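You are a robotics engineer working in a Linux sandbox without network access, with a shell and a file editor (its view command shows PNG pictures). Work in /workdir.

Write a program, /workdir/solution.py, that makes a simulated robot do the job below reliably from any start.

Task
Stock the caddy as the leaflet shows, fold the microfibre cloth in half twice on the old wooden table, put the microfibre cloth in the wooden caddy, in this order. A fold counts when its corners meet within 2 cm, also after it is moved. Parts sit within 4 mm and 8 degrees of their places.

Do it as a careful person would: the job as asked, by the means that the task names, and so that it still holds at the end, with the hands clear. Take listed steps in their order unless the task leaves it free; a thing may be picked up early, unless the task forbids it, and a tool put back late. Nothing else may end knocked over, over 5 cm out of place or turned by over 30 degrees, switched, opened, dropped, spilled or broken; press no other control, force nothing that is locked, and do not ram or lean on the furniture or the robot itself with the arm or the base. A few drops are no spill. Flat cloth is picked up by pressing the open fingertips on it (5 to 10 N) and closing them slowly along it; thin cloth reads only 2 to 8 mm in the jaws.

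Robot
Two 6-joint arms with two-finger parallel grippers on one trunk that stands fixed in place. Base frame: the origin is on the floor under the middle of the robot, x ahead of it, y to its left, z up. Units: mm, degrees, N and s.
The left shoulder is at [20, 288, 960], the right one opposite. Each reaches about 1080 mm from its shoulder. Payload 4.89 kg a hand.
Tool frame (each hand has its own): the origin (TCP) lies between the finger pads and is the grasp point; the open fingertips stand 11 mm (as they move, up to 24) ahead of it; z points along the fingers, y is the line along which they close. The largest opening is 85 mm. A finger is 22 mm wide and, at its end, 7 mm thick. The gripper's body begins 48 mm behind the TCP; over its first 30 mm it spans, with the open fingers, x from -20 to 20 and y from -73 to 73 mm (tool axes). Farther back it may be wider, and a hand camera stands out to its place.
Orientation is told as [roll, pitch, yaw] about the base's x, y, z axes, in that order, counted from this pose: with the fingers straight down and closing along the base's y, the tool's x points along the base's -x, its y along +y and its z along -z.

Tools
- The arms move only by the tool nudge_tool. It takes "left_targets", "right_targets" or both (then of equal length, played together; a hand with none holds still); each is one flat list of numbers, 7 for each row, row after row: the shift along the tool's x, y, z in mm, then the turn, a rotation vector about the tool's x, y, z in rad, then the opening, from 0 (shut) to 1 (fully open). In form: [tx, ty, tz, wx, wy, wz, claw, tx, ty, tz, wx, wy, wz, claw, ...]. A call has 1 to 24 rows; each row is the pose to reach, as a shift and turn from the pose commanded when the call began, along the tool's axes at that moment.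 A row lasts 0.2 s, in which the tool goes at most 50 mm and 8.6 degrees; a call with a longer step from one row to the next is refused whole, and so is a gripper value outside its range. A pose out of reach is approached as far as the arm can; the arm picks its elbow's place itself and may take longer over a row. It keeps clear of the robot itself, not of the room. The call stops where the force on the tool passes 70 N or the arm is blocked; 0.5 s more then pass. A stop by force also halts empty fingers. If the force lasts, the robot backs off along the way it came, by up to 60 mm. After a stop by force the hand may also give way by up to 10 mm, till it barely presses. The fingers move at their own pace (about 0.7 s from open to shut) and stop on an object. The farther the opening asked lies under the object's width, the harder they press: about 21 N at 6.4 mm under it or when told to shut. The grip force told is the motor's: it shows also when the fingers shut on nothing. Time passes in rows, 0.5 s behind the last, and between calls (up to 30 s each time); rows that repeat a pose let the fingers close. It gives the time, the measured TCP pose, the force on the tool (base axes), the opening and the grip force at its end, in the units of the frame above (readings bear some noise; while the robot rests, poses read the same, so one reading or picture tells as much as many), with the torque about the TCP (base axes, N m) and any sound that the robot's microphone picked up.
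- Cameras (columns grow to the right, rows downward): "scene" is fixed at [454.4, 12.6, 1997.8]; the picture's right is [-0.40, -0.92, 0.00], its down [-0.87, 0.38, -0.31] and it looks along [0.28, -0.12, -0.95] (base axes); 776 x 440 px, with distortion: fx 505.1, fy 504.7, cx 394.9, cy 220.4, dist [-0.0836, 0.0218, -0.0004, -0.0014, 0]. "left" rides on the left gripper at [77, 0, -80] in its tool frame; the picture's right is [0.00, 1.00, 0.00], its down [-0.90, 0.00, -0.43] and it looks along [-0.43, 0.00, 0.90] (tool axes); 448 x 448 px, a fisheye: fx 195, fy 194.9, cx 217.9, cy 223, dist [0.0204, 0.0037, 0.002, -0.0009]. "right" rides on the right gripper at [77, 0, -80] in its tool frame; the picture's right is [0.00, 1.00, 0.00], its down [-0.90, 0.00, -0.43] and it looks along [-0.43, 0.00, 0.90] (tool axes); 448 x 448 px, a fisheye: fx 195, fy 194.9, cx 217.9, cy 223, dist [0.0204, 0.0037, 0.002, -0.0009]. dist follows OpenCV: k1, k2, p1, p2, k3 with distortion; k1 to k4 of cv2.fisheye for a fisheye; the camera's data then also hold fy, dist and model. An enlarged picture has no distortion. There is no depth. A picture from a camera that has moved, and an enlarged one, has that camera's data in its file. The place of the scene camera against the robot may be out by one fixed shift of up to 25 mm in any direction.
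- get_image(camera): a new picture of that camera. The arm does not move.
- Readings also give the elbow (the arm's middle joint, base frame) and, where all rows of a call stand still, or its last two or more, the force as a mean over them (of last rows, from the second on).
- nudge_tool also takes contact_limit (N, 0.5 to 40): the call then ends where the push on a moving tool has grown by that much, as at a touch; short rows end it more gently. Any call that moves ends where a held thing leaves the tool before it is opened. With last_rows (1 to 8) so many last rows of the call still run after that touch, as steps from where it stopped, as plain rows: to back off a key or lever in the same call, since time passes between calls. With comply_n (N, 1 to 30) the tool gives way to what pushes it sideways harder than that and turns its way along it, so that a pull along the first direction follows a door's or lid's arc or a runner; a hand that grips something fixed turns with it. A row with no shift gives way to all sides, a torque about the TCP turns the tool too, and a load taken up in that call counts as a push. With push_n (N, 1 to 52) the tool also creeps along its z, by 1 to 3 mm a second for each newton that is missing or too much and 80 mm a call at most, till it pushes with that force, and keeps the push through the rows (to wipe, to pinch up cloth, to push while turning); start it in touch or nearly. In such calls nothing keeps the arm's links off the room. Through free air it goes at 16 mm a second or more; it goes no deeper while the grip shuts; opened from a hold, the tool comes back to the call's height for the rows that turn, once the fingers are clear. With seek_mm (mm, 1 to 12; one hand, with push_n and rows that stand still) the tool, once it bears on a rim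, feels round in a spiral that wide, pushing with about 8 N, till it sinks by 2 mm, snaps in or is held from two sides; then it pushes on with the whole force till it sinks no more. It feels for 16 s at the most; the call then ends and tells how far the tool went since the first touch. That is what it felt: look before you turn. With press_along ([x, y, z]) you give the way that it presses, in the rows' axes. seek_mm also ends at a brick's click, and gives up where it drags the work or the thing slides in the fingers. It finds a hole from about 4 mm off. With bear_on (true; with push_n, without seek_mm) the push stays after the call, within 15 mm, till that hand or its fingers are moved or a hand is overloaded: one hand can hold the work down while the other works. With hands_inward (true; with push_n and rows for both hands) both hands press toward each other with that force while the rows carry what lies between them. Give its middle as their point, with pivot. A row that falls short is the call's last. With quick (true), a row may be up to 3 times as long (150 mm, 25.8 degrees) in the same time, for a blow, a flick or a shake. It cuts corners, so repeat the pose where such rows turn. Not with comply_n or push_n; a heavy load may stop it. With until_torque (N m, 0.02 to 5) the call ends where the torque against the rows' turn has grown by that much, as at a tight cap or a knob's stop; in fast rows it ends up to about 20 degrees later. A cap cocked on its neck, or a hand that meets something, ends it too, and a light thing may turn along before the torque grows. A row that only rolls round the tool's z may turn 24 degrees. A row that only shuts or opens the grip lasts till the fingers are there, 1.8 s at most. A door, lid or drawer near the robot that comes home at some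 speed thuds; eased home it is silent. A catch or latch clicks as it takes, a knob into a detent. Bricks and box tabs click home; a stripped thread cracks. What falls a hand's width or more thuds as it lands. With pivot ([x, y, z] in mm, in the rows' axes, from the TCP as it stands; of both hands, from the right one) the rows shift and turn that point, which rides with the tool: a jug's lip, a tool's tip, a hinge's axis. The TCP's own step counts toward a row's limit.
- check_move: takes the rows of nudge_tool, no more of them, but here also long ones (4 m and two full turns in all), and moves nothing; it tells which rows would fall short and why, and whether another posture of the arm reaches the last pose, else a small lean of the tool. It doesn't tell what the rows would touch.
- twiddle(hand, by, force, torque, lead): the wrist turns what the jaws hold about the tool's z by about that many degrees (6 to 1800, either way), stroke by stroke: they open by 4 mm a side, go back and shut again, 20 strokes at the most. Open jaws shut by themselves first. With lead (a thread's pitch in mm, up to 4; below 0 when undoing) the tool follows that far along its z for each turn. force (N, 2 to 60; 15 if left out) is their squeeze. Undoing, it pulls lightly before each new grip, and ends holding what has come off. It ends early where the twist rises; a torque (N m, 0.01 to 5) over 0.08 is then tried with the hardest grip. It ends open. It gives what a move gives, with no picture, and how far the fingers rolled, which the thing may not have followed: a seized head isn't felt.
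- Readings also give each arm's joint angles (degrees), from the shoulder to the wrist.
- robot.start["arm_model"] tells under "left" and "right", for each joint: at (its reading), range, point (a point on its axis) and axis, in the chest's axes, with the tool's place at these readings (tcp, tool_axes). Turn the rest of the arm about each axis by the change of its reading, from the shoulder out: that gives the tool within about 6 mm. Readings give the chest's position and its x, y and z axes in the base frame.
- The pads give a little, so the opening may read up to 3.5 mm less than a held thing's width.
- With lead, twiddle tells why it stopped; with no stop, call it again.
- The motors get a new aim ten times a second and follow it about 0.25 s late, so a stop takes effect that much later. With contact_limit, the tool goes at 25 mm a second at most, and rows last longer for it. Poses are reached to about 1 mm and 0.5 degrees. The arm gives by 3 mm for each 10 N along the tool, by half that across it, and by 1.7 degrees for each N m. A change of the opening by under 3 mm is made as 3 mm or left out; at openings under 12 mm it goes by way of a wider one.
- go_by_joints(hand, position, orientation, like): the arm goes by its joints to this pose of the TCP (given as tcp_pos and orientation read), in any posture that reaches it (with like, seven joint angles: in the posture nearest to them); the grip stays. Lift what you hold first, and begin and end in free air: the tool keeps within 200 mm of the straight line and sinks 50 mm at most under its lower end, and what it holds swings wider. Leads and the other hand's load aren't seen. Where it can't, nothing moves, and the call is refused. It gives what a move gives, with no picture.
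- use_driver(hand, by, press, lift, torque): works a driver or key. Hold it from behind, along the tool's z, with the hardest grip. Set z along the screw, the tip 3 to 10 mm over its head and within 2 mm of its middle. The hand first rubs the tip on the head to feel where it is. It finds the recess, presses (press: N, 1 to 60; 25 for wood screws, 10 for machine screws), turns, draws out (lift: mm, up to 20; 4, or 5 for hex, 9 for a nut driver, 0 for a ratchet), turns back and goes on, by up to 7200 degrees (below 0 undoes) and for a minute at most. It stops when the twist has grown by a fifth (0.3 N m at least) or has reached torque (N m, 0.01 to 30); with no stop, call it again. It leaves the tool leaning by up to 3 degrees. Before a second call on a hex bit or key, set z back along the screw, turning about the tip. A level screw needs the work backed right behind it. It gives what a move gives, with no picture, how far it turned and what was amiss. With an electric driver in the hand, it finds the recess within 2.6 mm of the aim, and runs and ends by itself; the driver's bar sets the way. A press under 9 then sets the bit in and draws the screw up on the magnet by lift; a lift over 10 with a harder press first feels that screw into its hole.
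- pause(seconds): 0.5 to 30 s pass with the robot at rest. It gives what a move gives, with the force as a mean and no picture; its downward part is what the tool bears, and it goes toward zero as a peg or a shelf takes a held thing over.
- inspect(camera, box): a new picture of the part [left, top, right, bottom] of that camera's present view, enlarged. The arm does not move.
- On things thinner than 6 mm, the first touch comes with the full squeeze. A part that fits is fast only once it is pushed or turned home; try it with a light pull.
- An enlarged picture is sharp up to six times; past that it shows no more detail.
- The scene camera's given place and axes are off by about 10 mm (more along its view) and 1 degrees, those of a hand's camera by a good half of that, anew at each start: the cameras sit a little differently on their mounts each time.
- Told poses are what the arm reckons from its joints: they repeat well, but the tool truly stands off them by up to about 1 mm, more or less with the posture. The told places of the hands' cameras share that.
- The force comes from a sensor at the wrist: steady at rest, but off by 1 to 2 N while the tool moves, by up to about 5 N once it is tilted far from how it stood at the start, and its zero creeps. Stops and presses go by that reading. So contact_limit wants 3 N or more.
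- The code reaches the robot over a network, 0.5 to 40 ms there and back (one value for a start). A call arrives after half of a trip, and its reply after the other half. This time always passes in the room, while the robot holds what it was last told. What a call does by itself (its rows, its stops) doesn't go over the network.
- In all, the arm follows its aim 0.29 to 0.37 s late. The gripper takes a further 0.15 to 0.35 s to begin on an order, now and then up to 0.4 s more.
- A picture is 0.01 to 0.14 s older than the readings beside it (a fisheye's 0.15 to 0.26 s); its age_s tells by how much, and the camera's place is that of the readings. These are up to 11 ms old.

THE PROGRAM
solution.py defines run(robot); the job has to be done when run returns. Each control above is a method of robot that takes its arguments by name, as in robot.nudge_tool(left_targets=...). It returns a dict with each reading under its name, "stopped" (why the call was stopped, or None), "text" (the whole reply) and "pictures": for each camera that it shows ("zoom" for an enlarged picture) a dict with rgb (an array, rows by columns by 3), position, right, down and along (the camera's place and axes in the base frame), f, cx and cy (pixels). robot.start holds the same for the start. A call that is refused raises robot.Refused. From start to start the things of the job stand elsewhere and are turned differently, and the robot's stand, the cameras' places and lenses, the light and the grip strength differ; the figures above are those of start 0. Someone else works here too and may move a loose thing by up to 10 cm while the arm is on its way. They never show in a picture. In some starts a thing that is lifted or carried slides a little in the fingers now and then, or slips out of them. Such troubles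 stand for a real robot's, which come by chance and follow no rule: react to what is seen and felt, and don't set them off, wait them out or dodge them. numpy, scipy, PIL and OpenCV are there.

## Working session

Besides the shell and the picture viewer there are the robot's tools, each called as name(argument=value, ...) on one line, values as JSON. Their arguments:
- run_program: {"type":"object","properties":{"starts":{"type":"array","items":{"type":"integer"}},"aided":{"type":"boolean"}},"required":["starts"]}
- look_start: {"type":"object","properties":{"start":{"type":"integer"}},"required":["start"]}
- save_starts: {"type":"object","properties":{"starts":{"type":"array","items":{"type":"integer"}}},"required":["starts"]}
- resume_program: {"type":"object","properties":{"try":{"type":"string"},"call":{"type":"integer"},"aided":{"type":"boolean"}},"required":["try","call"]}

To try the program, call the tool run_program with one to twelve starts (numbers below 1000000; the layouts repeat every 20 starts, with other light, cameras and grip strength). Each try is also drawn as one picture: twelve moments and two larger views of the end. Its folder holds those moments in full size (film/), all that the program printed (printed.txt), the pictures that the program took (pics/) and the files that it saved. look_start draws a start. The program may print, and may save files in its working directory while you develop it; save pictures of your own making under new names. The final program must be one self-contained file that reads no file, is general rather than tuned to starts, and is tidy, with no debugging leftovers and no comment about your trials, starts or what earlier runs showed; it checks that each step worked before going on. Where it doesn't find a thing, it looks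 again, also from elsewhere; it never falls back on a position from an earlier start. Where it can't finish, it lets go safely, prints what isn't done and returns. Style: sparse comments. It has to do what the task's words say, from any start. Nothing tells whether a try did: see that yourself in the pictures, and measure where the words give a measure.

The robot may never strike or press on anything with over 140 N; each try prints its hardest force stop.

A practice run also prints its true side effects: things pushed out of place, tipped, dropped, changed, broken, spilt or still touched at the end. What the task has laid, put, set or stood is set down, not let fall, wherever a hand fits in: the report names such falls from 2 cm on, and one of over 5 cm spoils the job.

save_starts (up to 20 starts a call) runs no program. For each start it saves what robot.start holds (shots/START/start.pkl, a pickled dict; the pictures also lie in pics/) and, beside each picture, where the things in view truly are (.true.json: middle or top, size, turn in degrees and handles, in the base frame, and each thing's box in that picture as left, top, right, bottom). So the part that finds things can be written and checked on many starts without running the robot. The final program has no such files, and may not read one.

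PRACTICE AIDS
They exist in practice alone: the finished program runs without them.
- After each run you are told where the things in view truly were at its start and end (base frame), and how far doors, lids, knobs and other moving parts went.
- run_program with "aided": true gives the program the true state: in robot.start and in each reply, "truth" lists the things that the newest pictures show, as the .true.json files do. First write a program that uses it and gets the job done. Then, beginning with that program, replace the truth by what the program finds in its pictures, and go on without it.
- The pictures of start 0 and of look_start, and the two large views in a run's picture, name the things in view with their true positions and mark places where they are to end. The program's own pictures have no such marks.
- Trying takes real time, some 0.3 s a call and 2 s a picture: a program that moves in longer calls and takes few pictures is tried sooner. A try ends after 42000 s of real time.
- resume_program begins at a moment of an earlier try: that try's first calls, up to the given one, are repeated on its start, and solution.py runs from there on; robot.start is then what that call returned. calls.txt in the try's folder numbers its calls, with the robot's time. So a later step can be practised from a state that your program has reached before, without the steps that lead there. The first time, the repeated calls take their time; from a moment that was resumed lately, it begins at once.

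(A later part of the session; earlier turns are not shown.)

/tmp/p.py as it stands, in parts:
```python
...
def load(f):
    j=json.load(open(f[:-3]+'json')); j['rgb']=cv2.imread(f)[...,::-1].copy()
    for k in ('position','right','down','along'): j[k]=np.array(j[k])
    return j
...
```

```bash
cd /workdir && cat dev/geo.py dev/items.py dev/body.py
```

```text
def tips(width):
    """How far the fingertips stand ahead of the TCP."""
    return float(np.interp(width, [0, 21, 42, 64, 85], [24, 24, 22.1, 17.7, 10.7]))


def hand_boxes(width):
    """Fingers, links, body, wrist and camera as boxes in the tool's frame."""
    w, t = width / 2, tips(width)
    return np.array([[[-12, w, t - 38], [12, w + 8, t]],
                     [[-12, -w - 8, t - 38], [12, -w, t]],
                     [[-20, w + 1, -48], [20, w + 29, t - 36]],
                     [[-20, -w - 29, -48], [20, -w - 1, t - 36]],
                     [[-20, -73, -78], [20, 73, -48]],
                     [[-38, -65, -110], [38, 65, -78]],
                     [[-54, -45, -290], [45, 45, -78]],
                     [[38, -26, -120], [102, 26, -58]]], float)


def underhang(R, width):
    """How far the hand reaches below the TCP."""
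    boxes = hand_boxes(width)
    return -np.minimum(boxes[:, 0] * R[2], boxes[:, 1] * R[2]).sum(1).min()


def wrist(hand, p, R):
    """The two joints behind the hand, the link that leads on from them and the normal of the arm's plane."""
    side = 1 if hand == 'left' else -1
    w = p - 242 * R[:, 2] - BASES[hand]
    a = np.arctan2(w[..., 1], w[..., 0]) + side * np.arcsin(134 / np.maximum(np.hypot(w[..., 0], w[..., 1]), 134))
    across = np.stack([-np.sin(a), np.cos(a), 0 * a], -1)
    link = unit(np.cross(R[:, 2], across))
    return BASES[hand] + w - 100 * link + np.array([0 * across, 134 * side * across]), link, across


def posture(hand, p, R):
    """The arm's spare reach, its wrist roll and its wrist bend (degrees) at a pose of the TCP."""
    joints, link, across = wrist(hand, p, R)
    arm = joints[1] - BASES[hand]
    spare = np.minimum(817 - np.linalg.norm(arm, axis=-1), (arm * np.cross(across, UP)).sum(-1) - 130)
    return spare, np.degrees(np.arctan2(link @ R[:, 1], -link @ R[:, 0])), np.degrees(np.arccos(across @ R[:, 2]))


def reachable(hand, p, R, spare=6):
    left, roll, bend = posture(hand, p, R)
    return (left > spare) & (np.abs(roll) < 164 + 8 * (spare < 4)) & (np.abs(bend - 90) < 62 + 4 * (spare < 4))


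def leaned(hand, p, R, pivot=None):
    """The pose, tipped about a point (the fingertips) toward the arm's base as far as it takes to be in reach."""
    pivot = p + tips(0) * R[:, 2] if pivot is None else pivot
    for angle in range(0, 37, 2):
        S = turn(angle, np.cross(UP, BASES[hand] - p))
        if reachable(hand, pivot + S @ (p - pivot), S @ R):
            break
    return pivot + S @ (p - pivot), S @ R


def clearance(p, R, width, points):
    """Least distance, up to 40, of the right hand and wrist from the points and from just under the table's top."""
    joints = wrist('right', p, R)[0]
    least = min(40.0, p[2] - underhang(R, width) - TABLE + 8, joints[:, 2].min() - 62 - TABLE,
                cdist(joints, points).min() - 62)
    q = (points - p) @ R
    q = q[(np.abs(q[:, 0] - 24) < 120) & (np.abs(q[:, 1]) < 115) & (q[:, 2] < 65)]
    boxes = hand_boxes(width)
    d = np.abs(q[:, None] - boxes.mean(1)) - (boxes[:, 1] - boxes[:, 0]) / 2
    return (np.linalg.norm(np.maximum(d, 0), axis=2) + np.minimum(d.max(2), 0)).min(initial=least)


def way(hand, p0, R0, p1, R1):
    """A straight move that turns about the upright the way the wrist allows: pose(t), length, angle."""
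    q = Rot.from_matrix(R1 @ R0.T).as_quat()
    twist = (np.degrees(2 * np.arctan2(q[2], q[3])) + 180) % 360 - 180
    wanted = posture(hand, p0, R0)[1] - posture(hand, p1, R1)[1]
    twist += 360 * np.round((wanted - twist) / 360)
    lean = rotvec(R0.T @ turn(-twist) @ R1)
    shift = np.asarray(p1, float) - p0

    def pose(t):
        return p0 + t * shift, turn(t * twist) @ R0 @ Rot.from_rotvec(t * lean).as_matrix()

    return pose, np.linalg.norm(shift), abs(twist) + np.degrees(np.linalg.norm(lean))


def hand_cloud(width):
    return np.vstack([grid(*(np.linspace(a, b, int((b - a) / 9) + 2) for a, b in box.T)).reshape(-1, 3)
                      for box in hand_boxes(width)])


def lowest_levels(tops, cell, shape):
    """For each cell of a height map, the least height of the shape's origin that keeps it on top."""
    shape = shape[np.argsort(shape[:, 2])]
    offsets, first = np.unique(np.round(shape[:, :2] / cell).astype(int), axis=0, return_index=True)
    pad = np.abs(offsets).max()
    padded, levels = np.pad(tops, pad), np.zeros_like(tops)
    for (i, j), z in zip(offsets + pad, shape[first, 2]):
        np.maximum(levels, padded[i:i + tops.shape[0], j:j + tops.shape[1]] - np.float32(z), out=levels)
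    return levels


def cheapest_path(costs, heights, start, end):
    """The indices of the cheapest path through a grid of (turn, x, y); climbing counts as way."""
    index = np.arange(costs.size).reshape(costs.shape)
    cuts = {-1: (slice(1, None), slice(None, -1)), 0: (slice(None), slice(None)), 1: (slice(None, -1), slice(1, None))}
    weights, rows, columns = [], [], []
    for step in ((1, 0, 0), (0, 1, 0), (0, 0, 1), (0, 1, 1), (0, 1, -1)):
        a, b = zip(*(cuts[s] for s in step))
        weight = (costs[a] + costs[b]) * (np.linalg.norm(step) + np.abs(heights[a] - heights[b]))
        for values, part in ((weights, weight), (rows, index[a]), (columns, index[b])):
            values.append(part[np.isfinite(weight)])
    graph = coo_matrix((np.concatenate(weights), (np.concatenate(rows), np.concatenate(columns))), (costs.size,) * 2)
    before = dijkstra(graph.tocsr(), False, index[end], True)[1]
    path = [index[start]]
    while before[path[-1]] >= 0:
        path.append(before[path[-1]])
    return np.unravel_index(path, costs.shape) if path[-1] == index[end] else None


def route(start, end, shape, points, ground, margin, nearest):
    """Poses that take a shape in the right hand from start to above end, low over the ground and round the points."""
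    (p0, R0), (p1, R1) = start, end
    pose, _, angle = way('right', p0, R0, p1, R1)
    poses = [pose(t) for t in np.linspace(0, 1, int(angle / 10) + 2)]
    cell, low, high = max(4, margin / 2), np.minimum(p0, p1), np.maximum(p0, p1)
    cells = grid(*(np.arange(a - 300, b + 300, cell) for a, b in zip(low[:2], high[:2])), [0])[:, :, 0]

    def index(P):
        steps = np.round((P - cells[0, 0])[..., :2] / cell).astype(int)
        return tuple(np.clip(steps, 0, np.array(cells.shape[:2]) - 1).T)

    tops, k = ground(cells).astype('f4'), 2 * int(margin / cell) + 1
    under = cv2.erode(tops, np.ones((7, 7), 'u1'))
    np.maximum.at(tops, index(points), points[:, 2])
    tops = cv2.dilate(tops, cv2.getStructuringElement(cv2.MORPH_ELLIPSE, (k, k)))
    corner = [min(low[0] - cell, max(nearest, low[0] - 150)), low[1] - 15, 0]
    allowed = ((cells >= corner) & (cells <= high + 120)).all(-1)
    levels, costs = np.zeros((2, len(poses), *tops.shape), 'f4')
    ball = 62 * unit(grid(np.arange(-8, 9), np.arange(-8, 9), [-4]).reshape(-1, 3))
    for i, (p, R) in enumerate(poses):
        joints = [joint - p + ball for joint in wrist('right', p, R)[0]]
        levels[i] = lowest_levels(tops, cell, np.vstack([shape @ R.T, *joints])) + LIFT
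        bottom = levels[i] + (shape @ R[2]).min()
        ok = allowed & (bottom < ABOVE_ALL + 25)
        ok[ok] = reachable('right', cells[ok] + np.outer(levels[i][ok], UP), R, 2)
        costs[i] = np.where(ok, 1 + np.maximum(bottom - under, LIFT) / 6, np.inf)
    path = cheapest_path(costs, levels / cell, (0, *index(p0)), (len(poses) - 1, *index(p1)))
    if path is None:
        return None
    places = np.vstack([p0, cells[path[1:]][1:-1], p1])
    heights = maximum_filter(levels[path], 5, mode='nearest')
    return [(at(places[i], heights[i]), poses[path[0][i]][1]) for i in [*range(0, len(heights) - 1, 2), -1]]


SIDEWAYS = grid(np.arange(-8, 9, 2), np.arange(-8, 9, 2), [0]).reshape(-1, 3)
STANDING, LYING, LEANING = np.array([[9, 9, 0, 0, 0], [5, 0, 5, 0, 6], [5, 3, 5, 6, 6]])


def upright(axis):
    """A frame whose z is the axis."""
    x = unit(np.cross([0.0, 1.0, 0.0] if abs(axis[2]) > 0.8 else UP, axis))
    return np.c_[x, np.cross(axis, x), axis]


class Thing:
    """One of the round items, by the middle of its foot and its axis."""

    def __init__(self, kind, foot, axis=UP):
        self.kind, self.foot, self.axis = kind, np.array(foot, float), unit(axis)
        self.frame = upright(self.axis)
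        self.length = kind.parts[-1][1]
        self.radius = max(part[2] for part in kind.parts)
        self.middle = self.foot + self.axis * self.length / 2
        self.stands = self.axis[2] > 0.96

    def moved(self, p, R):
        return Thing(self.kind, p + R @ self.foot, R @ self.axis)

    def cloud(self):
        P = [[0, 0, z] + r * ring(int(r) + 6) for a, b, r, _ in self.kind.parts
             for z in np.linspace(a, b, int((b - a) / 9) + 2)]
        P += [[0, 0, z] + r * ring(int(r) + 1) for z in (0, self.length) for r in (0, self.kind.parts[-1][2] / 2)]
        return self.foot + np.vstack(P) @ self.frame.T

    def blocks(self, eye, P, grow=0.0, reach=1.0):
        """Which lines of sight from the eye to the points pass through it."""
        o, d = (eye - self.foot) @ self.frame, (P - eye) @ self.frame
        dz = np.where(np.abs(d[..., 2]) < 1e-6, 1e-6, d[..., 2])
        closest = -(d[..., :2] @ o[:2]) / np.maximum((d[..., :2] ** 2).sum(-1), 1e-9)
        hit = np.zeros(P.shape[:-1], bool)
        for a, b, r, _ in self.kind.parts:
            ta, tb = (a - grow - o[2]) / dz, (b + grow - o[2]) / dz
            lo, hi = np.maximum(np.minimum(ta, tb), 0), np.minimum(np.maximum(ta, tb), reach)
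            t = np.clip(closest, lo, hi)[..., None]
            hit |= (lo < hi) & (np.linalg.norm(o[:2] + t * d[..., :2], axis=-1) < r + grow)
        return hit

    def outline(self, view, things=()):
        """Points and tangents, in its own frame, of its contour and of the borders between its colours."""
        eye = (view.eye - self.foot) @ self.frame
        P, T, border = [], [], []
        parts = self.kind.parts
        for i, (a, b, r, colour) in enumerate(parts):
            n = ring(int(3 * r) + 4)
            for z, other in ((a, parts[max(i - 1, 0)][3]), (b, colour)):
                P.append([0, 0, z] + r * n)
                T.append(np.cross(UP, n))
                border += [other != colour] * len(n)
            if np.hypot(*eye[:2]) > r + 1:
                angle = np.degrees(np.arccos(r / np.hypot(*eye[:2])))
                count = max(0, int((b - a) / 2.5))
                for side in (-1, 1):
                    edge = r * turn(heading(eye) + side * angle)[:, 0]
                    P.append(edge + np.linspace(a, b, count + 2)[1:-1, None] * UP)
                    T.append(np.tile(UP, (count, 1)))
                    border += [False] * count
        P, T = np.vstack(P), np.vstack(T)
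        W = self.foot + P @ self.frame.T
        ok = np.where(border, ~self.blocks(view.eye, W, -0.1), ~self.blocks(view.eye, W, -0.1, 9.0))
        ok &= view.sees(W, things)
        return P[ok], T[ok]

    def skin(self):
        """Points, normals, areas and colours of its surface, in its own frame."""
        P, N, area, colours = [], [], [], []
        parts = self.kind.parts
        for a, b, r, colour in parts:
            count = int((b - a) / 10) + 1
            for z in np.linspace(a, b, 2 * count + 1)[1::2]:
                P.append([0, 0, z] + 0.9 * r * ring(8))
                N.append(ring(8))
                area += [(b - a) / count * r * np.pi / 4] * 8
                colours += [colour] * 8
        for (_, _, r, colour), z, side in ((parts[0], 0, -1), (parts[-1], self.length, 1)):
            P.append([0, 0, z] + 0.75 * r * ring(8))
            N.append(np.tile(side * UP, (8, 1)))
            area += [r * r * np.pi / 8] * 8
            colours += [colour] * 8
        return np.vstack(P), np.vstack(N), np.array(area), colours


def fit_thing(view, thing, slack, things=(), reaches=(3, 2, 1.2)):
    """Refines a thing's pose from its edges. slack: how far it may shift and tilt along its own axes."""
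    def place(q):
        q = q * slack
        return thing.foot + thing.frame @ q[:3], thing.frame @ Rot.from_rotvec([q[3] / 60, q[4] / 60, 0]).as_matrix()

    def outline(q):
        o, R = place(q)
        now = Thing(thing.kind, o, R[:, 2])
        return [v @ now.frame.T @ R for v in now.outline(view, things)]

    o, R = place(track(view, np.zeros(5), outline, place, reaches, lambda q: np.repeat(0.4 * q, 12)))
    return Thing(thing.kind, o, R[:, 2])


def colour_match(views, kind, feet, axis, things=()):
    """How well the pictures' colours fit the item at each of these feet, from 0 to 1."""
    model = Thing(kind, np.zeros(3), axis)
    P, N, area, colours = model.skin()
    level = np.round(2 * P[:, 2] / model.length).astype(int)
    P, N, ends, colours = P @ model.frame.T, N @ model.frame.T, N[:, 2] != 0, np.array(colours)
    spine = feet[:, None] + np.outer([0.1, 0.5, 0.9], axis) * model.length
    groups = [(name, end, (colours == name) & (ends == end))
              for name in set(colours) - {'any'} for end in (False, True)]
    hits, shown, weights = np.zeros((3, len(groups), len(feet)))
    around, count = np.zeros((2, len(feet)))
    for view in views:
        line = view.eye - spine[:, 1]
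        size = (view.f[0] / np.linalg.norm(line, axis=1)) ** 2
        line = unit(line)
        side = unit(np.cross(axis, line) + 1e-6)[:, None]
        seen = view.sees(spine + model.radius * np.cross(side, axis), things)
        weight = np.maximum(line @ N.T - 0.25, 0) * area * size[:, None]
        for i, (name, end, group) in enumerate(groups):
            w = weight[:, group] * seen[:, level[group]]
            glare = 0.25 * (end and name in HUES)
            if name in HUES and abs(axis[2]) < 0.5:
                glare = np.maximum(glare, 0.65 * view.shows('burnt', feet[:, None] + P[group]))
            hits[i] += (w * np.maximum(view.shows(name, feet[:, None] + P[group]), glare)).sum(1)
            shown[i] += w.sum(1)
            weights[i] += weight[:, group].sum(1) + 0.03 * (not end) * area[group].sum() * size
        side = side * (model.radius + 7)
        out = view.shows(kind.parts[0][3], np.concatenate([spine + side, spine - side], 1))
        around += (out * np.tile(seen, 2)).mean(1)
        count += seen.mean(1)
    share = np.sqrt(weights) / np.maximum(np.sqrt(weights).sum(0), 1e-6)
    match = np.exp((share * np.log(0.02 + (hits + 0.01 * weights) / (shown + 0.05 * weights + 1e-6))).sum(0))
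    return match * (1 - 0.6 * around / np.maximum(count, 1e-6)) * ramp(count, 0.3, 0.9)


def edge_match(view, thing, things=()):
    P, T = thing.outline(view, things)
    return view.support(thing.foot + P @ thing.frame.T, T @ thing.frame.T).mean() if len(P) > 15 else 0.0


def settle(views, thing, shifts, things):
    """Tries small shifts of a guess against colours and edges: rating, thing and the picture that shows it best."""
    outlines = [thing.outline(view, things) for view in views]
    i = np.argmax([len(P) * v.f[0] / np.linalg.norm(v.eye - thing.middle) for v, (P, _) in zip(views, outlines)])
    view, (P, T) = views[i], outlines[i]
    if len(P) < 15:
        return 0.0, thing, view
    edges = view.contrast(thing.foot + P @ thing.frame.T, T @ thing.frame.T, shifts)
    rating = edges * np.sqrt(colour_match(views, thing.kind, thing.foot + shifts, thing.axis, things))
    return rating.max(), Thing(thing.kind, thing.foot + shifts[rating.argmax()], thing.axis), view


def best_thing(views, kind, guesses, things, keep=10):
    """The best of the guesses, a list of (feet, axis), fitted to the pictures, and its rating from 0 to 1."""
    ranked = []
    for feet, axis in guesses:
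        match = colour_match(views, kind, feet, axis, things) if len(feet) else np.zeros(1)
        for _ in range(8):
            i = match.argmax()
            if match[i] > 0.15:
                ranked.append((match[i], Thing(kind, feet[i], axis)))
                match = match * (np.linalg.norm(feet - feet[i], axis=1) > 14)
    ranked.sort(key=lambda r: -r[0])
    ranked = sorted((settle(views, thing, SIDEWAYS, things) for _, thing in ranked[:keep]), key=lambda r: -r[0])
    best = None, 0.0
    for rough, thing, view in ranked[:3]:
        if rough > 0.75 * ranked[0][0]:
            rise = abs(thing.axis[2])
            thing = fit_thing(view, thing, STANDING if rise > 0.9 else LYING if rise < 0.1 else LEANING, things)
            colours = colour_match(views, kind, thing.foot[None], thing.axis, things)[0]
            best = max(best, (thing, colours * edge_match(view, thing, things)), key=lambda b: b[1])
    return best


def fallen(kind, spots, ground):
    """Guesses for an item that lies, leans or stands on its head with its middle over one of the spots."""
    length = kind.parts[-1][1]
    along, radii = np.array([(z - length / 2, r) for a, b, r, _ in kind.parts for z in (a, (a + b) / 2, b)]).T
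    guesses = [(spots + length * UP, -UP)] if length < 70 else []
    for yaw, rise in grid(np.arange(0, 360, 15), [-18, 0, 18]).reshape(-1, 2):
        axis = turn(yaw) @ turn(rise, [0, -1, 0])[:, 0]
        under = ground(spots[:, None] + np.outer(along, axis))
        middles = np.c_[spots[:, :2], (under + radii - along * axis[2]).max(1)]
        guesses.append((middles[(rise == 0) | (rise * (under[:, -1] - under[:, 0]) > 0)] - axis * length / 2, axis))
    return guesses


def held_thing(view, held, things):
    """Where the held item lies in the tool's frame now, and a rating: it may have slid or swung in the fingers."""
    p, R, _ = view.hand
    kind = held.kind
    grip = held.foot - held.axis * (held.foot[2] - 14) / held.axis[2] if held.axis[2] < -0.7 else held.middle
    best = held, 0.0
    for swings, sides in (([-5, -2.5, 0, 2.5, 5], [0]), (np.arange(-40, 41, 5), np.arange(-12, 13, 3))):
        guesses = [held.moved(p, R)]
        for swing in swings:
            S = turn(swing, [0, 1, 0])
            thing = held.moved(grip - S @ grip, S)
            slides = grid(np.arange(kind.hold[0] - held.length - 8, 7), sides).reshape(-1, 2)
            slides = slides @ [thing.axis, np.cross([0, 1, 0], thing.axis)] @ R.T
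            guesses.append(settle([view], thing.moved(p, R), slides, things)[:2])
        for thing in guesses[:1] + [g[1] for g in sorted(guesses[1:], key=lambda g: -g[0])[:3]]:
            for slack in ([1, 1, 1, 0, 0], [1, 1, 1, 0.6, 0.6]):
                thing = fit_thing(view, thing, np.array(slack), things, (2, 1.2))
                colours = colour_match([view], kind, thing.foot[None], thing.axis, things)[0]
                now = thing.moved(-p @ R, R.T)
                rating = edge_match(view, thing, things) * np.sqrt(colours)
                rating -= min(0.12, 1.2 * np.linalg.norm(now.axis - held.axis))
                best = max(best, (now, rating), key=lambda b: b[1])
        if best[1] > 0.5:
            break
    return best


PARK = (420, 520, 1080), tool(), 1


class Body:
    """The two arms and the right hand's camera."""

    def __init__(self, robot):
        self.robot = robot
        self.read = dict(robot.start)
        self.claw = {h: min(1.0, self.width(h) / 85) for h in HANDS}
        self.fix = np.zeros(6)
        pic, p, R = robot.start['pictures']['right'], self.pos('right'), self.rot('right')
        self.lens = dict(pic, **{k: R.T @ pic[k] for k in ('right', 'down', 'along')},
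                         position=R.T @ (pic['position'] - p))

    def pos(self, h):
        return np.array(self.read[h + '_tcp_pos'], float)

    def rot(self, h):
        roll, pitch, yaw = self.read[h + '_orientation']
        return tool(yaw, pitch, roll)

    def width(self, h):
        return self.read[h + '_gripper_width']

    def nudge(self, **args):
        """Returns why the call ended early, or None."""
        reply = self.robot.nudge_tool(**args)
        self.read.update(reply)
        return reply['stopped'] or next((key for key in reply if 'out of reach' in key), None)

    def play(self, paths, **options):
        """paths: for each hand a list of (position, rotation, opening)."""
        bases = {h: (self.pos(h), self.rot(h)) for h in paths}
        for i in range(0, len(next(iter(paths.values()))), 24):
            args = {}
            for h, path in paths.items():
                (p0, R0), rows = bases[h], path[i:i + 24]
                args[h + '_targets'] = [float(v) for p, R, claw in rows
                                        for v in (*(p - p0) @ R0, *rotvec(R0.T @ R), np.clip(claw, 0, 1))]
                bases[h], self.claw[h] = rows[-1][:2], rows[-1][2]
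            stopped = self.nudge(**args, **options)
            if stopped:
                return stopped
        return None

    def go(self, *stops, step=42.0, hold=0, **options):
        """Each stop gives (position, rotation, opening) for the hands that move; what is None or left out stays."""
        paths = {h: [(self.pos(h), self.rot(h), self.claw[h])] for h in stops[0]}
        for stop in stops:
            ways, count = {}, 1
            for h, path in paths.items():
                p, R, claw = (old if new is None else new for old, new in zip(path[-1], (*stop[h], None, None)))
                pose, length, angle = way(h, *path[-1][:2], p, R)
                ways[h] = pose, claw
                count = max(count, int(np.ceil(max(length / step, angle / 7.8))))
            for h, (pose, claw) in ways.items():
                paths[h] += [(*pose(t), claw) for t in np.arange(1, count + 1) / count]
        return self.play({h: path[1:] + path[-1:] * hold for h, path in paths.items()}, **options)

    def still(self, claws, **options):
        for h, rows in claws.items():
            self.claw[h] = rows[-1]
        return self.nudge(**{h + '_targets': [float(v) for claw in rows for v in (0, 0, 0, 0, 0, 0, claw)]
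                             for h, rows in claws.items()}, **options)

    def view_from(self, p, R, width):
        """What the right hand's camera would cover with the hand at this pose."""
        pic = dict(self.lens, **{k: R @ self.lens[k] for k in ('right', 'down', 'along')},
                   position=p + R @ self.lens['position'])
        return View(pic, self.fix, (p, R, width))

    def left_hand(self):
        return Boxes(self.pos('left'), self.rot('left'), hand_boxes(self.width('left')))

    def look(self, points=None):
        """A picture from the right hand, enlarged round the points where the lens allows."""
        hand = self.pos('right'), self.rot('right'), self.width('right')
        if points is not None:
            view = self.view_from(*hand)
            uv = view.project(points)
            middle, half = (uv.min(0) + uv.max(0)) / 2, max(np.ptp(uv, axis=0).max() / 2 + 8, 45)
            if half < 125 and np.linalg.norm(np.abs(middle - view.c) + half) < 215:
                box = [float(v) for v in (*(middle - half), *(middle + half))]
                return View(self.robot.inspect(camera='right', box=box)['pictures']['zoom'], self.fix, hand)
        return View(self.robot.get_image(camera='right')['pictures']['right'], self.fix, hand)

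    def look_from(self, eye, R):
        p = np.array(eye, float) - R @ self.lens['position']
        while not reachable('right', p, R, 15) and p[0] > 450:
            p -= 15 * unit(at(p - BASES['right'], 0))
        return self.look_with(p, R)

    def look_with(self, p, R):
        """A picture with the open hand at a pose; where the straight way falls short, it goes nearer the arm's base."""
        if self.go({'right': (p, R, 1)}, hold=2) and np.linalg.norm(p - self.pos('right')) > 30:
            here = self.pos('right')
            nearer = at(here + 150 * unit(at(BASES['right'] - here, 0)), max(here[2], 980))
            self.go({'right': (nearer,)})
            self.go({'right': (None, R)}, {'right': (p, R, 1)}, hold=2)
        return self.look()
```

```bash
cd /workdir && cat dev/head.py dev/bench.py dev/main.py dev/e27.py; ls runs/069_start642 | head -20; grep -n "plan\|RETRY\|roll\|touch" runs/069_start642/notes.txt | tail -70
```

```text
"""Stock the caddy as its leaflet shows, fold the cloth in half twice and lay it in the caddy."""
from collections import namedtuple
from contextlib import suppress
from functools import partial

import cv2
import numpy as np
from scipy.ndimage import gaussian_filter1d, maximum_filter
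from scipy.optimize import least_squares
from scipy.sparse import coo_matrix
from scipy.sparse.csgraph import dijkstra
from scipy.spatial.distance import cdist
from scipy.spatial.transform import Rotation as Rot

HANDS = ('left', 'right')
BASES = {'left': np.array([60.0, 420.0, 960.0]), 'right': np.array([60.0, -420.0, 960.0])}
OUTWARD = {'left': np.array([0.0, 130.0, 0.0]), 'right': np.array([0.0, -130.0, 0.0])}
UP = np.array([0.0, 0.0, 1.0])
TABLE = 750.0
RIM, FLOOR = TABLE + 30, TABLE + 6
LIFT = 20.0
ABOVE_ALL = TABLE + 140

# In the leaflet's order. hole: x, y, radius in the caddy's frame (x toward the holes).
# parts: stacked cylinders (from, to, radius, colour). hold: height and width where it is gripped.
Kind = namedtuple('Kind', 'name hole hold parts')
KINDS = [
    Kind('screw jar', (120, -58, 28), (44, 56),
         ((1.5, 27.5, 27, 'orange'), (27.5, 49, 27.2, 'any'), (49, 52, 26, 'orange'), (52, 59, 28, 'orange'),
          (59, 61, 26.5, 'orange'))),
    Kind('grease tub', (122, 58, 24), (40, 48),
         ((1.5, 44, 23, 'green'), (44, 50, 24, 'green'), (50, 52, 22.5, 'green'))),
    Kind('cleaner can', (76, 0, 20), (76, 38),
         ((1.5, 87, 19, 'blue'), (87, 90, 17, 'blue'), (90, 109, 18, 'white'), (109, 112, 15.6, 'white'))),
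    Kind('oil bottle', (69, -76, 16), (52, 30),
         ((1.5, 68, 15, 'yellow'), (68, 79.5, 7.7, 'red'), (79.5, 90, 3.6, 'red'), (90, 102, 1.8, 'red'))),
    Kind('torch', (138, 1, 14), (99, 31),
         ((1.5, 94, 13, 'black'), (94, 116, 15.5, 'black'), (116, 117.5, 13, 'white'))),
    Kind('brush', (69, 76, 12), (51, 22),
         ((1.5, 61, 11, 'red'), (61, 75.5, 10.3, 'steel'), (75.5, 87, 10.5, 'grey'), (87, 96, 11.5, 'grey'),
          (96, 107, 8.7, 'grey'))),
]
# Hue rises from the first figure to the second and falls from the third to the fourth; then saturation's rise.
HUES = {'red': (-20, -8, 12, 17, (0.3, 0.5)), 'orange': (8, 13, 23, 28, (0.2, 0.45)),
        'yellow': (34, 39, 54, 64, (0.52, 0.66)), 'green': (70, 100, 165, 185, (0.08, 0.2)),
        'blue': (192, 206, 235, 255, (0.14, 0.3))}


class Failed(Exception):
    """The job can't go on."""


class Retry(Exception):
    """This attempt at a step came to nothing."""


def unit(v):
    v = np.asarray(v, float)
    return v / np.maximum(np.linalg.norm(v, axis=-1, keepdims=True), 1e-9)


def at(p, z):
    return np.array([p[0], p[1], z], float)


def apart(P, q):
    """Level distance."""
    return np.linalg.norm(np.asarray(P)[..., :2] - np.asarray(q)[..., :2], axis=-1)


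def turn(deg, axis=UP):
    return Rot.from_rotvec(unit(axis) * np.radians(deg)).as_matrix()


def tool(yaw=0.0, pitch=0.0, roll=0.0):
    return Rot.from_euler('xyz', [roll, pitch, yaw], degrees=True).as_matrix() @ np.diag([-1.0, 1.0, -1.0])


def rotvec(R):
    return Rot.from_matrix(R).as_rotvec()


def heading(v):
    return float(np.degrees(np.arctan2(v[1], v[0])))


def ramp(x, a, b):
    return np.clip((x - a) / (b - a), 0, 1)


def grid(*axes):
    return np.stack(np.meshgrid(*axes, indexing='ij'), -1).astype(float)


def ring(n):
    a = np.linspace(0, 2 * np.pi, n, endpoint=False)
    return np.c_[np.cos(a), np.sin(a), np.zeros(n)]


class Bench:
    """What stands where on the table, kept up to date from the pictures."""

    def __init__(self, body):
        self.body = body
        self.loose, self.filled = {}, []
        self.caddy = self.leaflet = self.edge = None

    def things(self, but=None):
        return [t for t in [*self.loose.values(), *map(self.caddy.seated, self.filled)] if t.kind is not but]

    def obstacles(self, but=None):
        return np.vstack([self.leaflet] + [t.cloud() for t in self.things(but)])

    def places(self):
        return {None: self.caddy.top, **{t.kind: t.middle for t in self.things()}}

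    def changed(self, places):
        return any(kind not in places or np.linalg.norm(p - places[kind]) > 7 for kind, p in self.places().items())

    def survey(self):
        """Finds the caddy, learns from it how the camera truly sits, and then finds the rest."""
        body = self.body
        body.go({'left': PARK})
        for eye in ((690, -250, 1170), (640, -90, 1170), (760, -300, 1150), (600, -200, 1120)):
            body.fix = np.zeros(6)
            views = [body.look_from(eye, tool())]
            pose, rating = find_caddy(views[0], eye, 300, loose=True)
            if rating < 0.4:
                continue
            for dx, dy, z, yaw, pitch in ((60, -170, 1050, 0, 0), (40, -80, 1070, 80, 0), (-10, -40, 1040, 140, -15),
                                          (40, 60, 1040, -80, 0), (-90, 100, 1110, 10, -25)):
                views.append(body.look_from((pose[0] + dx, pose[1] + dy, z), tool(yaw, pitch)))
            poses = [find_caddy(view, pose, 30, height=pose[3], loose=True)[0] for view in views]
            body.fix, pose, agree = calibrate(views, poses)
            self.caddy = Caddy(pose)
            foot, yaw, seen = find_leaflet([views[0], views[-1]], at(pose, TABLE))
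            self.leaflet = leaflet_cloud(foot, yaw)
            self.edge, sharp = find_edge(views, self.caddy)
            note('survey', body.fix / MOUNT, pose, agree, seen, sharp)
            if agree > 0.7 and abs(pose[3] - RIM) < 4 and seen > 0.25 and sharp > 0.35:
                for kind in KINDS:
                    self.locate(views, kind, at(pose, 0) + [60, -120, 0], 380, 0.2)
                return
        raise Failed('the caddy, the leaflet and the table could not be made out')

    def locate(self, views, kind, near, span, least, stood=True):
        """Looks for an item within span of a point, in any posture, and notes where it is."""
        others, seat = [self.caddy, *self.things(kind)], self.caddy.seated(kind)
        steps = np.arange(-span, span + 1, 5)
        spots = grid(near[0] + steps, near[1] + steps, [0]).reshape(-1, 3)
        spots = spots[spots[:, 0] > self.edge]
        spots[:, 2] = self.caddy.ground(spots)
        marks = spots[:, None] + grid([-12, 0, 12], [-12, 0, 12], [12, 35]).reshape(-1, 3)
        hint = np.mean([(view.shows(kind.parts[0][3], marks) * view.inside(view.project(marks))).max(1)
                        for view in views], 0)
        spots = spots[(hint > 0.3) | (apart(spots, near) < 20)]
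        guesses = [(spots[apart(spots, seat.foot) > 7], UP), (seat.foot[None], UP)]
        thing, rating = best_thing(views, kind, guesses, others)
        if rating < (least if stood else 0.65):
            guesses = fallen(kind, spots[np.round(spots[:, :2].sum(1) / 5) % 2 == 0], self.caddy.ground)
            other, better = best_thing(views, kind, guesses, others, keep=40)
            note('fallen', better)
            if better > max(rating + 0.05, 0.3):
                thing, rating = other, better
        note('locate', kind.name, len(views), span, rating, thing=thing)
        if rating < least:
            return False
        self.forget(kind)
        if thing.stands and apart(thing.foot, seat.foot) < 7:
            self.filled.append(kind)
        else:
            self.loose[kind] = thing
        return True

    def forget(self, kind):
        self.loose.pop(kind, None)
        self.filled = [other for other in self.filled if other is not kind]

    def follow_caddy(self, view, held=()):
        """Finds the caddy anew, in case it was moved; tells whether the picture shows it."""
        things = [*self.loose.values(), *held]
        pose, rating = fit_caddy(view, self.caddy.pose, self.filled, [*self.things(), *held])
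        least = 0.6
        if rating < 0.8:
            other = find_caddy(view, pose, 130, self.filled, things, pose[3])[0]
            other, better = fit_caddy(view, other, self.filled, things + [*map(Caddy(other).seated, self.filled)])
            if better > max(rating + 0.12, 0.66):
                pose, rating = other, better
            elif apart(other, pose) < 2 and apart(pose, self.caddy.pose) < 2:
                least = 0.45
        note('caddy', rating, caddy=pose)
        if rating > least:
            self.caddy = Caddy(pose)
        return rating > least

    def follow_things(self, view, but=None, held=()):
        """Looks for the loose items near the hand that are no longer where they were."""
        for kind, thing in list(self.loose.items()):
            others = [self.caddy, *self.things(kind), *held]
            spine = thing.foot + np.outer([0.1, 0.5, 0.9], thing.axis) * thing.length
            if kind is not but and np.linalg.norm(thing.middle - view.eye) < 380 and view.sees(spine, others).all():
                match = colour_match([view], kind, thing.foot[None], thing.axis, others)[0]
                if match * edge_match(view, thing, others) < 0.2:
                    self.locate([view], kind, thing.middle, 130, 0.42)


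def run(robot):
    bench = Bench(Body(robot))
    stocker, folder = Stocker(bench), Folder(bench)
    steps = [('finding the things', bench.survey),
             *((f'putting the {kind.name} in its hole', partial(stocker.stock, kind)) for kind in KINDS),
             ('checking the stocked caddy', stocker.check),
             ('the first fold', partial(folder.bring_to, 1)),
             ('the second fold', partial(folder.bring_to, 2)),
             ('putting the cloth in the caddy', partial(folder.bring_to, 3))]
    for i, (name, step) in enumerate(steps):
        try:
            step()
        except Exception as error:
            print(f'Stopped at {name}: {error}. Not done:', ', '.join(name for name, _ in steps[i:]))
            with suppress(robot.Refused):
                folder.set_down()
                stocker.set_down()
            return
    print('Done: the caddy is stocked, and the cloth lies in it, folded twice.')
_stock=Stocker.stock; _goals=Stocker.goals; RNG=[]; SEEN=set(); RES=[]
def lay_at_wall(s,kind):
    b=s.bench; c=b.caddy; L=kind.parts[-1][1]; r=max(p[2] for p in kind.parts); rng=RNG[0]
    for _ in range(10):
        wall=rng.choice(['right','left','near','deck']); u=rng.uniform(-85,-25); v=rng.uniform(-30,30)
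        x,y,yaw,d={'right':(u,-97+r+22,0,[0,-1,0]),'left':(u,97-r-22,0,[0,1,0]),'near':(-154+r+22,v,90,[-1,0,0]),'deck':(45-r-45,v,90,[1,0,0])}[wall]
        a=c.frame@turn(yaw+180*rng.integers(2))[:,0]; goal=Thing(kind,c.point(x,y,FLOOR+kind.hold[1]/2)-a*L/2,a); d=c.frame@d
        Stocker.goals=lambda s,k:[goal]
        if s.plan_grip(b.loose[kind]): break
    Stocker.goals=lambda s,k:[goal]*3
    try: s.pick(kind); s.place(2)
    finally: Stocker.goals=_goals
    s.body.look_from(c.point(-55,0,1080),tool()); m=np.array(true_of(kind)['centre']); gap=(goal.middle-m)@d+(45 if wall=='deck' else 22)
    p=at(m-(r+20)*d,FLOOR+5+tips(50)); R=max((tool(heading(d)+k) for k in (0,180)),key=lambda R:reachable('right',p,R)*100+clearance(p+(gap+9)*d,R,50,b.obstacles(kind)))
    say('PLOUGH',kind.name,wall,m,true_of(kind)['tilt'],gap)
    s.move((at(p,920),R,50/85),hold=2); s.move((p,),contact_limit=4); s.move((p+(gap+8)*d,),step=3,contact_limit=5); s.move((s.body.pos('right')-3*d,),step=3); s.rise()
    s.body.look_from(c.point(-55,0,1080),tool()); t=true_of(kind); say('LIES',wall,(np.array(t['centre'])-c.top)@c.frame,t['yaw'],t['tilt'],'r',r)
    b.forget(kind); return wall
def stock(s,kind):
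    if not RNG: RNG.append(np.random.default_rng(int(abs(s.body.fix[0])*1e4)))
    wall=None
    if KINDS.index(kind)>=2 and kind not in SEEN:
        SEEN.add(kind)
        try: wall=lay_at_wall(s,kind)
        except Retry as e: say('SCENE failed',e); s.set_down(); s.bench.forget(kind)
    t0=CLOCK[0]
    try: _stock(s,kind); res='ok'
    except Failed as e: res=f'FAILED {e}'
    say('RESULT',kind.name,wall,res,CLOCK[0]-t0); 
    if KINDS.index(kind)>=2: print(kind.name,wall,res,int(CLOCK[0]-t0))
Stocker.stock=stock; Stocker.check=lambda s:None; Folder.bring_to=lambda s,n:None
calls.txt
film
film.png
log.pkl
notes.txt
pics
printed.txt
solution.py
185:148   344 plan 16 -inf None
186:148   344 plan 8 -inf None
192:154   363 plan 16 26.55 (0, 0)
212:176   412 plan 16 -inf None
213:176   412 plan 8 -inf None
214:176   412 plan 16 -inf None
215:176   412 plan 8 -inf None
216:176   412 plan 16 -inf None
217:176   412 plan 8 -inf None
218:176   412 plan 16 -inf None
219:176   412 plan 8 -inf None
220:176   412 plan 16 -inf None
221:176   412 plan 8 -inf None
222:176   412 plan 16 -inf None
223:176   412 plan 8 -inf None
224:176   412 plan 16 -inf None
225:176   412 plan 8 -inf None
226:176   412 plan 16 14.62 (0, 34)
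227:176   412 plan 16 14.62 (0, 34)
258:211   485 plan 16 -inf None
259:211   485 plan 8 -inf None
260:211   485 roll [ 666.3 -212.4  811. ] [-1.  0.  0.] [ 0.  0. -1.] [-30.    0.8  -0. ]
265:215   509 touch [-0.4  0.1 -0.7] [-0.8, 0.3, 1.3]
267:216   512 rolled [-29.7   1.5   0.2] [-0.1, 0.5, 6.7]
268:216   512 RETRY torch there is no room for the fingers
274:222   520 plan 16 19.67 (0, 30)
282:228   542 RETRY torch the fingers met something
287:234   553 plan 16 18.29 (0, 30)
295:241   581 RETRY torch the fingers met something
300:247   592 plan 16 11.96 (0, 30)
308:253   613 RETRY torch the fingers met something
313:259   624 plan 16 10.22 (0, 30)
321:266   652 RETRY torch the fingers met something
326:272   663 plan 16 4.23 (0, 30)
334:278   684 RETRY torch the fingers met something
339:284   695 plan 16 2.64 (0, 30)
347:291   723 RETRY torch the fingers met something
352:297   734 plan 16 -3.69 (0, 30)
360:303   754 RETRY torch the fingers met something
365:309   765 plan 16 -5.43 (0, 30)
373:316   793 RETRY torch the fingers met something
378:322   804 plan 16 -11.71 (0, 30)
386:328   824 RETRY torch the fingers met something
391:334   835 plan 16 -13.29 (0, 30)
399:341   863 RETRY torch the fingers met something
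404:347   873 plan 16 -19.72 (0, 30)
412:353   894 RETRY torch the fingers met something
414:355   897 plan 16 -inf None
415:355   897 plan 8 -inf None
416:355   897 plan 16 -inf None
417:355   897 plan 8 -inf None
418:355   897 plan 16 -inf None
419:355   897 plan 8 -inf None
420:355   897 plan 16 -inf None
421:355   897 plan 8 -inf None
422:355   897 plan 16 -inf None
423:355   897 plan 8 -inf None
424:355   897 plan 16 -inf None
425:355   897 plan 8 -inf None
426:355   897 plan 16 -inf None
427:355   897 plan 8 -inf None
428:355   897 plan 16 -inf None
429:355   897 plan 8 -inf None
430:355   897 plan 16 -inf None
431:355   897 plan 8 -inf None
432:355   897 plan 16 -inf None
433:355   897 plan 8 -inf None
434:355   897 plan 16 -inf None
435:355   897 plan 8 -inf None
440:361   917 plan 16 28.66 (0, 0)
```

```bash
cd /workdir && sed -n 268,300p runs/069_start642/notes.txt | cut -c1-260; sed -n 222,232p runs/069_start642/calls.txt | cut -c1-300; cat dev/spy.py | head -60
```

```text
216   512 RETRY torch there is no room for the fingers
217   514    TRUTH moved small black torch [643.0, -251.0, 771.0] [641.0, -245.0, 770.0] 88
220   518 caddy 0.94 [ 631.5 -247.    -1.   779.9] err [ 1.5 -1.  -0. ]
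222   520 caddy 0.90 [ 631.5 -246.9   -1.1  779.9] err [ 1.5 -0.9 -0.1]
222   520 fallen 0.53
222   520 locate torch 2 450 0.53 [ 641.9 -246.6  771.5] tilt 90.00 err [ 0.9 -0.6  1.5] 88
222   520 plan 16 19.67 (0, 30)
222   520 travel 24 6 [[662, -250, 902], [642, -200, 905]]
224   533 caddy 0.93 [ 631.1 -246.2   -1.   779.9] err [ 1.1 -0.2 -0. ]
224   533 fallen 0.51
224   533 locate torch 1 15 0.51 [ 641.7 -245.2  771.5] tilt 90.00 err [0.7 0.8 1.5] 88
226   538 caddy 0.84 [ 630.8 -246.4   -0.9  779.9] err [ 0.8 -0.4  0.1]
226   538 fallen 0.44
226   538 locate torch 1 15 0.44 [ 642.1 -244.9  771.5] tilt 90.00 err [1.1 1.1 1.5] 88
228   542 RETRY torch the fingers met something
232   550 caddy 0.96 [ 632.  -246.9   -1.1  779.9] err [ 1.  -0.9 -0.1]
234   553 caddy 0.91 [ 631.7 -246.9   -1.1  779.9] err [ 0.7 -0.9 -0.1]
234   553 fallen 0.52
234   553 locate torch 2 450 0.52 [ 642.2 -245.9  771.5] tilt 90.00 err [ 1.2 -0.9  0.5] 88
234   553 plan 16 18.29 (0, 30)
234   553 travel 24 13 [[669, -238, 901], [642, -214, 904], [642, -199, 905], [642, -199, 905]]
237   571 caddy 0.76 [ 632.1 -246.9   -1.1  779.9] err [ 1.1 -0.9 -0.1]
237   571 fallen 0.56
237   571 locate torch 1 15 0.56 [ 642.3 -246.   771.5] tilt 90.00 err [ 1.3 -1.   0.5] 88
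239   577 caddy 0.73 [ 632.7 -247.2   -1.1  779.9] err [ 1.7 -1.2 -0.1]
239   577 fallen 0.37
239   577 locate torch 1 15 0.37 [ 642.1 -247.9  771.5] tilt 90.00 err [ 1.1 -2.9  0.5] 88
241   581 RETRY torch the fingers met something
245   589 caddy 0.96 [ 632.3 -246.8   -1.2  779.9] err [ 1.3 -0.8 -0.2]
247   592 caddy 0.90 [ 632.1 -246.6   -1.2  779.9] err [ 1.1 -0.6 -0.2]
247   592 fallen 0.49
247   592 locate torch 2 450 0.49 [ 642.4 -245.8  771.5] tilt 90.00 err [ 1.4 -0.8  0.5] 88
247   592 plan 16 11.96 (0, 30)
222 520.5 s get_image
223 533.2 s nudge_tool
224 533.2 s get_image
225 538.2 s nudge_tool
226 538.2 s get_image
227 540.1 s nudge_tool
228 541.9 s nudge_tool
229 543.9 s nudge_tool
230 545.5 s nudge_tool
231 549.8 s nudge_tool
232 549.8 s get_image

# ---- development only ----
import pickle, time, traceback
np.set_printoptions(precision=1, suppress=True, linewidth=200)
LOG=[]; TT={}; TAG=['']; OUT=[]; CLOCK=[0]; NCALL=[0]
def say(*a):
    OUT.append(f'{NCALL[0]:3d} {CLOCK[0]:5.0f} '+' '.join(f'{x:.2f}' if isinstance(x,(float,np.floating)) else str(x) for x in a))
def true_of(kind):
    return ([t for (n,top),t in TT.items() if not top and n.endswith(kind.name)]+[None])[0]
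def corners():
    t=TT.get(('microfibre cloth',False))
    if not t: return ''
    c=np.array(t['own_corners']); c=c[np.argsort(c[:,2])]; D=np.linalg.norm((c[:,None]-c[None])[...,:2],axis=2)
    return ' '.join('%d,%d,%d'%tuple(q) for q in c)+' max%d'%D.max()
SPY=[]
def note(*a,thing=None,caddy=None,cloth=None,hang=False):
    a=list(a)
    if hang and SPY and 'truth' in SPY[0].start:
        for cam in ('right','left','scene'):
            t=[t for t in SPY[0].r.get_image(camera=cam)['truth'] if 'cloth' in t['name']]; NCALL[0]+=1
            if t: c=np.array(t[0]['own_corners'])[[2,3,0,1]]; a+=['L4',c[3],'|',' '.join('%d,%d,%d'%tuple(q) for q in (c-c[3])[:3])]; break
    if cloth is not None: a+=['\n        seen',' '.join('%d,%d'%tuple(q[:2].round()) for q in cloth.corners),'\n        true',corners()]
    if thing is not None:
        t=true_of(thing.kind); a+=[thing.middle,'tilt',round(float(np.degrees(np.arccos(np.clip(thing.axis[2],-1,1)))),1)]
        if t: a+=['err',thing.middle-t['centre'],t['tilt']]
    if caddy is not None:
        t=TT.get(('wooden caddy',False)); a+=[caddy]
        if t: a+=['err',caddy[:3]-[*t['centre'][:2],t['yaw']+90]]
    if LOG: LOG[-1].setdefault('notes',[]).append(list(map(str,a[:3]))); LOG[-1]['tag']=LOG[-1]['tag'] or ' '.join(map(str,a[:2]))
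    say(*a)
class Spy:
    def __init__(s, robot):
        SPY[:]=[s]; s.r=robot; s.start=robot.start; s.Refused=robot.Refused; s.last=dict(robot.start); s.note(robot.start)
    def note(s, r):
        CLOCK[0]=r.get('clock',CLOCK[0])
        for t in r.get('truth') or []:
            k=t['name'],'top' in t; old=TT.get(k); TT[k]=t
            if old and 'cloth' not in t['name'] and 'centre' in t and old['centre'][2]<812 and t['centre'][2]<812 and np.linalg.norm(np.subtract(old['centre'],t['centre']))>4: say('   TRUTH moved',t['name'],old['centre'],t['centre'],t.get('tilt'))
        if 'clock' in r and 'right_tcp_pos' in r: s.last=r
        if r.get('stopped') and 'as much as was asked' not in r['stopped']: say('   STOP', r['stopped'][:110], r.get('right_tcp_pos'))
        for k in r:
            if 'heard' in k or 'reach' in k: say('   ', k, r[k])
    def __getattr__(s, name):
        def call(**kw):
            r=getattr(s.r,name)(**kw); NCALL[0]+=1; s.note(r)
            if name in('get_image','inspect'):
                L=s.last; o=L['right_orientation']
                LOG.append(dict(tag=TAG[0],t=L['clock'],n=NCALL[0],pic=next(iter(r['pictures'].values())),p=np.array(L['right_tcp_pos']),R=tool(o[2],o[1],o[0]),w=L['right_gripper_width'],truth=r.get('truth'),left=(L['left_tcp_pos'],L['left_orientation'])))
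            return r
        return call
def dump(**kw):
    TT.update(kw); pickle.dump((LOG,TT),open('log.pkl','wb')); open('notes.txt','w').write('\n'.join(OUT)+'\n')
```

```bash
cd /workdir && ls runs/069_start642/pics | sed -n 1,400p | tr '\n' ' ' | cut -c1-1500; echo; cat dev/sh.py; cat > dev/t_642.py <<'E'
import pickle,sys,numpy as np
src=''.join(open(f'dev/{m}.py').read() for m in 'head geo see items scene body bench stock fold main'.split())
exec(src); note=lambda *a,**k:None
np.set_printoptions(precision=1,suppress=True,linewidth=200)
LOG,TT=pickle.load(open('runs/069_start642/log.pkl','rb'))
for L in LOG:
    if 222<=L['n']<=240:
        t=[t for t in L['truth'] if 'torch' in t['name']]
        print(L['n'],L['p'],L['R'].T.round(2).tolist(),L['w'],t and (t[0]['centre'],t[0]['yaw'],t[0]['tilt'],t[0].get('size')))
print(TT[('wooden caddy',False)])
print([ (k,v.get('size')) for k,v in TT.items()])
E
python dev/t_642.py
```

```text
000_left.json 000_left.png 000_right.json 000_right.png 000_scene.json 000_scene.png 004_right.json 004_right.png 006_right.json 006_right.png 009_right.json 009_right.png 011_right.json 011_right.png 015_right.json 015_right.png 018_right.json 018_right.png 022_right.json 022_right.png 025_right.json 025_right.png 030_zoom.json 030_zoom.png 033_right.json 033_right.png 034_zoom.json 034_zoom.png 037_right.json 037_right.png 038_zoom.json 038_zoom.png 041_right.json 041_right.png 042_zoom.json 042_zoom.png 050_right.json 050_right.png 052_right.json 052_right.png 057_zoom.json 057_zoom.png 060_right.json 060_right.png 061_zoom.json 061_zoom.png 064_right.json 064_right.png 065_zoom.json 065_zoom.png 067_right.json 067_right.png 068_zoom.json 068_zoom.png 076_right.json 076_right.png 078_right.json 078_right.png 083_zoom.json 083_zoom.png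 085_right.json 085_right.png 086_zoom.json 086_zoom.png 089_right.json 089_right.png 090_zoom.json 090_zoom.png 094_right.json 094_right.png 095_zoom.json 095_zoom.png 098_right.json 098_right.png 099_zoom.json 099_zoom.png 104_right.json 104_right.png 108_right.json 108_right.png 116_right.json 116_right.png 118_right.json 118_right.png 121_right.json 121_right.png 125_right.json 125_right.png 132_right.json 132_right.png 134_right.json 134_right.png 136_right.json 136_right.png 139_right.json 139_right.png 144_right.json 144_right.png 145_zoom.json 145_zoom.png 151_right.json 151_right.png 153_right.json 153_right.png 155_right.json 155_rig

"""python dev/sh.py RUN cols width n1 n2 ... -> pics/m.png"""
import cv2,numpy as np,glob,sys
run,cols,w=sys.argv[1],int(sys.argv[2]),int(sys.argv[3]); ims=[]
for n in sys.argv[4:]:
    for f in glob.glob(f'/workdir/runs/{run}/pics/{int(n):03d}_*.png')[:1]:
        im=cv2.resize(cv2.imread(f),(w,w),interpolation=cv2.INTER_AREA); cv2.putText(im,f.split('/')[-1][:-4],(4,18),0,.6,(0,255,255),2); ims.append(im)
while len(ims)%cols: ims.append(ims[0]*0)
cv2.imwrite('/workdir/pics/m.png',np.vstack([np.hstack(ims[i:i+cols]) for i in range(0,len(ims),cols)]))
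222 [ 662.2 -250.3 1009.9] [[-0.34, -0.94, -0.0], [-0.94, 0.34, 0.01], [-0.0, 0.0, -1.0]] 85.0 ([641.0, -246.0, 770.0], 2.0, 88, [31.0, 31.0, 118.0])
224 [ 642.7 -199.1  904.7] [[-0.0, -0.87, 0.5], [-1.0, 0.0, -0.0], [0.0, -0.5, -0.87]] 46.8 ([641.0, -246.0, 770.0], 2.0, 88, [31.0, 31.0, 118.0])
226 [ 642.1 -199.8  815.9] [[-0.01, -0.87, 0.5], [-1.0, 0.01, -0.0], [0.0, -0.5, -0.87]] 46.8 ([641.0, -246.0, 770.0], 2.0, 88, [31.0, 31.0, 118.0])
232 [ 667.6 -197.2 1009.8] [[-1.0, 0.0, -0.0], [0.0, 1.0, 0.0], [0.0, -0.0, -1.0]] 85.0 ([641.0, -245.0, 771.0], 2.0, 88, [31.0, 31.0, 118.0])
234 [ 669.3 -237.7 1009.6] [[-0.35, -0.94, 0.0], [-0.94, 0.35, -0.0], [0.0, -0.0, -1.0]] 85.0 ([641.0, -245.0, 771.0], 2.0, 88, [31.0, 31.0, 118.0])
237 [ 642.  -199.2  905.2] [[-0.0, 0.86, -0.5], [1.0, 0.0, -0.0], [-0.0, -0.5, -0.86]] 46.8 ([641.0, -245.0, 771.0], 2.0, 88, [31.0, 31.0, 118.0])
239 [ 642.3 -199.1  815.9] [[-0.0, 0.86, -0.5], [1.0, -0.0, -0.0], [-0.0, -0.5, -0.86]] 46.8 ([641.0, -245.0, 771.0], 2.0, 88, [31.0, 31.0, 118.0])
{'name': 'wooden caddy', 'centre': [639.0, -242.0, 765.0], 'size': [206.0, 320.0, 30.0], 'yaw': -93.0, 'tilt': 0, 'foot_top_z': [750.0, 780.0]}Traceback (most recent call last):
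  File "/workdir/dev/t_642.py", line 11, in <module>
    print([ (k,v.get('size')) for k,v in TT.items()])
               ^^^^^
AttributeError: 'numpy.ndarray' object has no attribute 'get'
```

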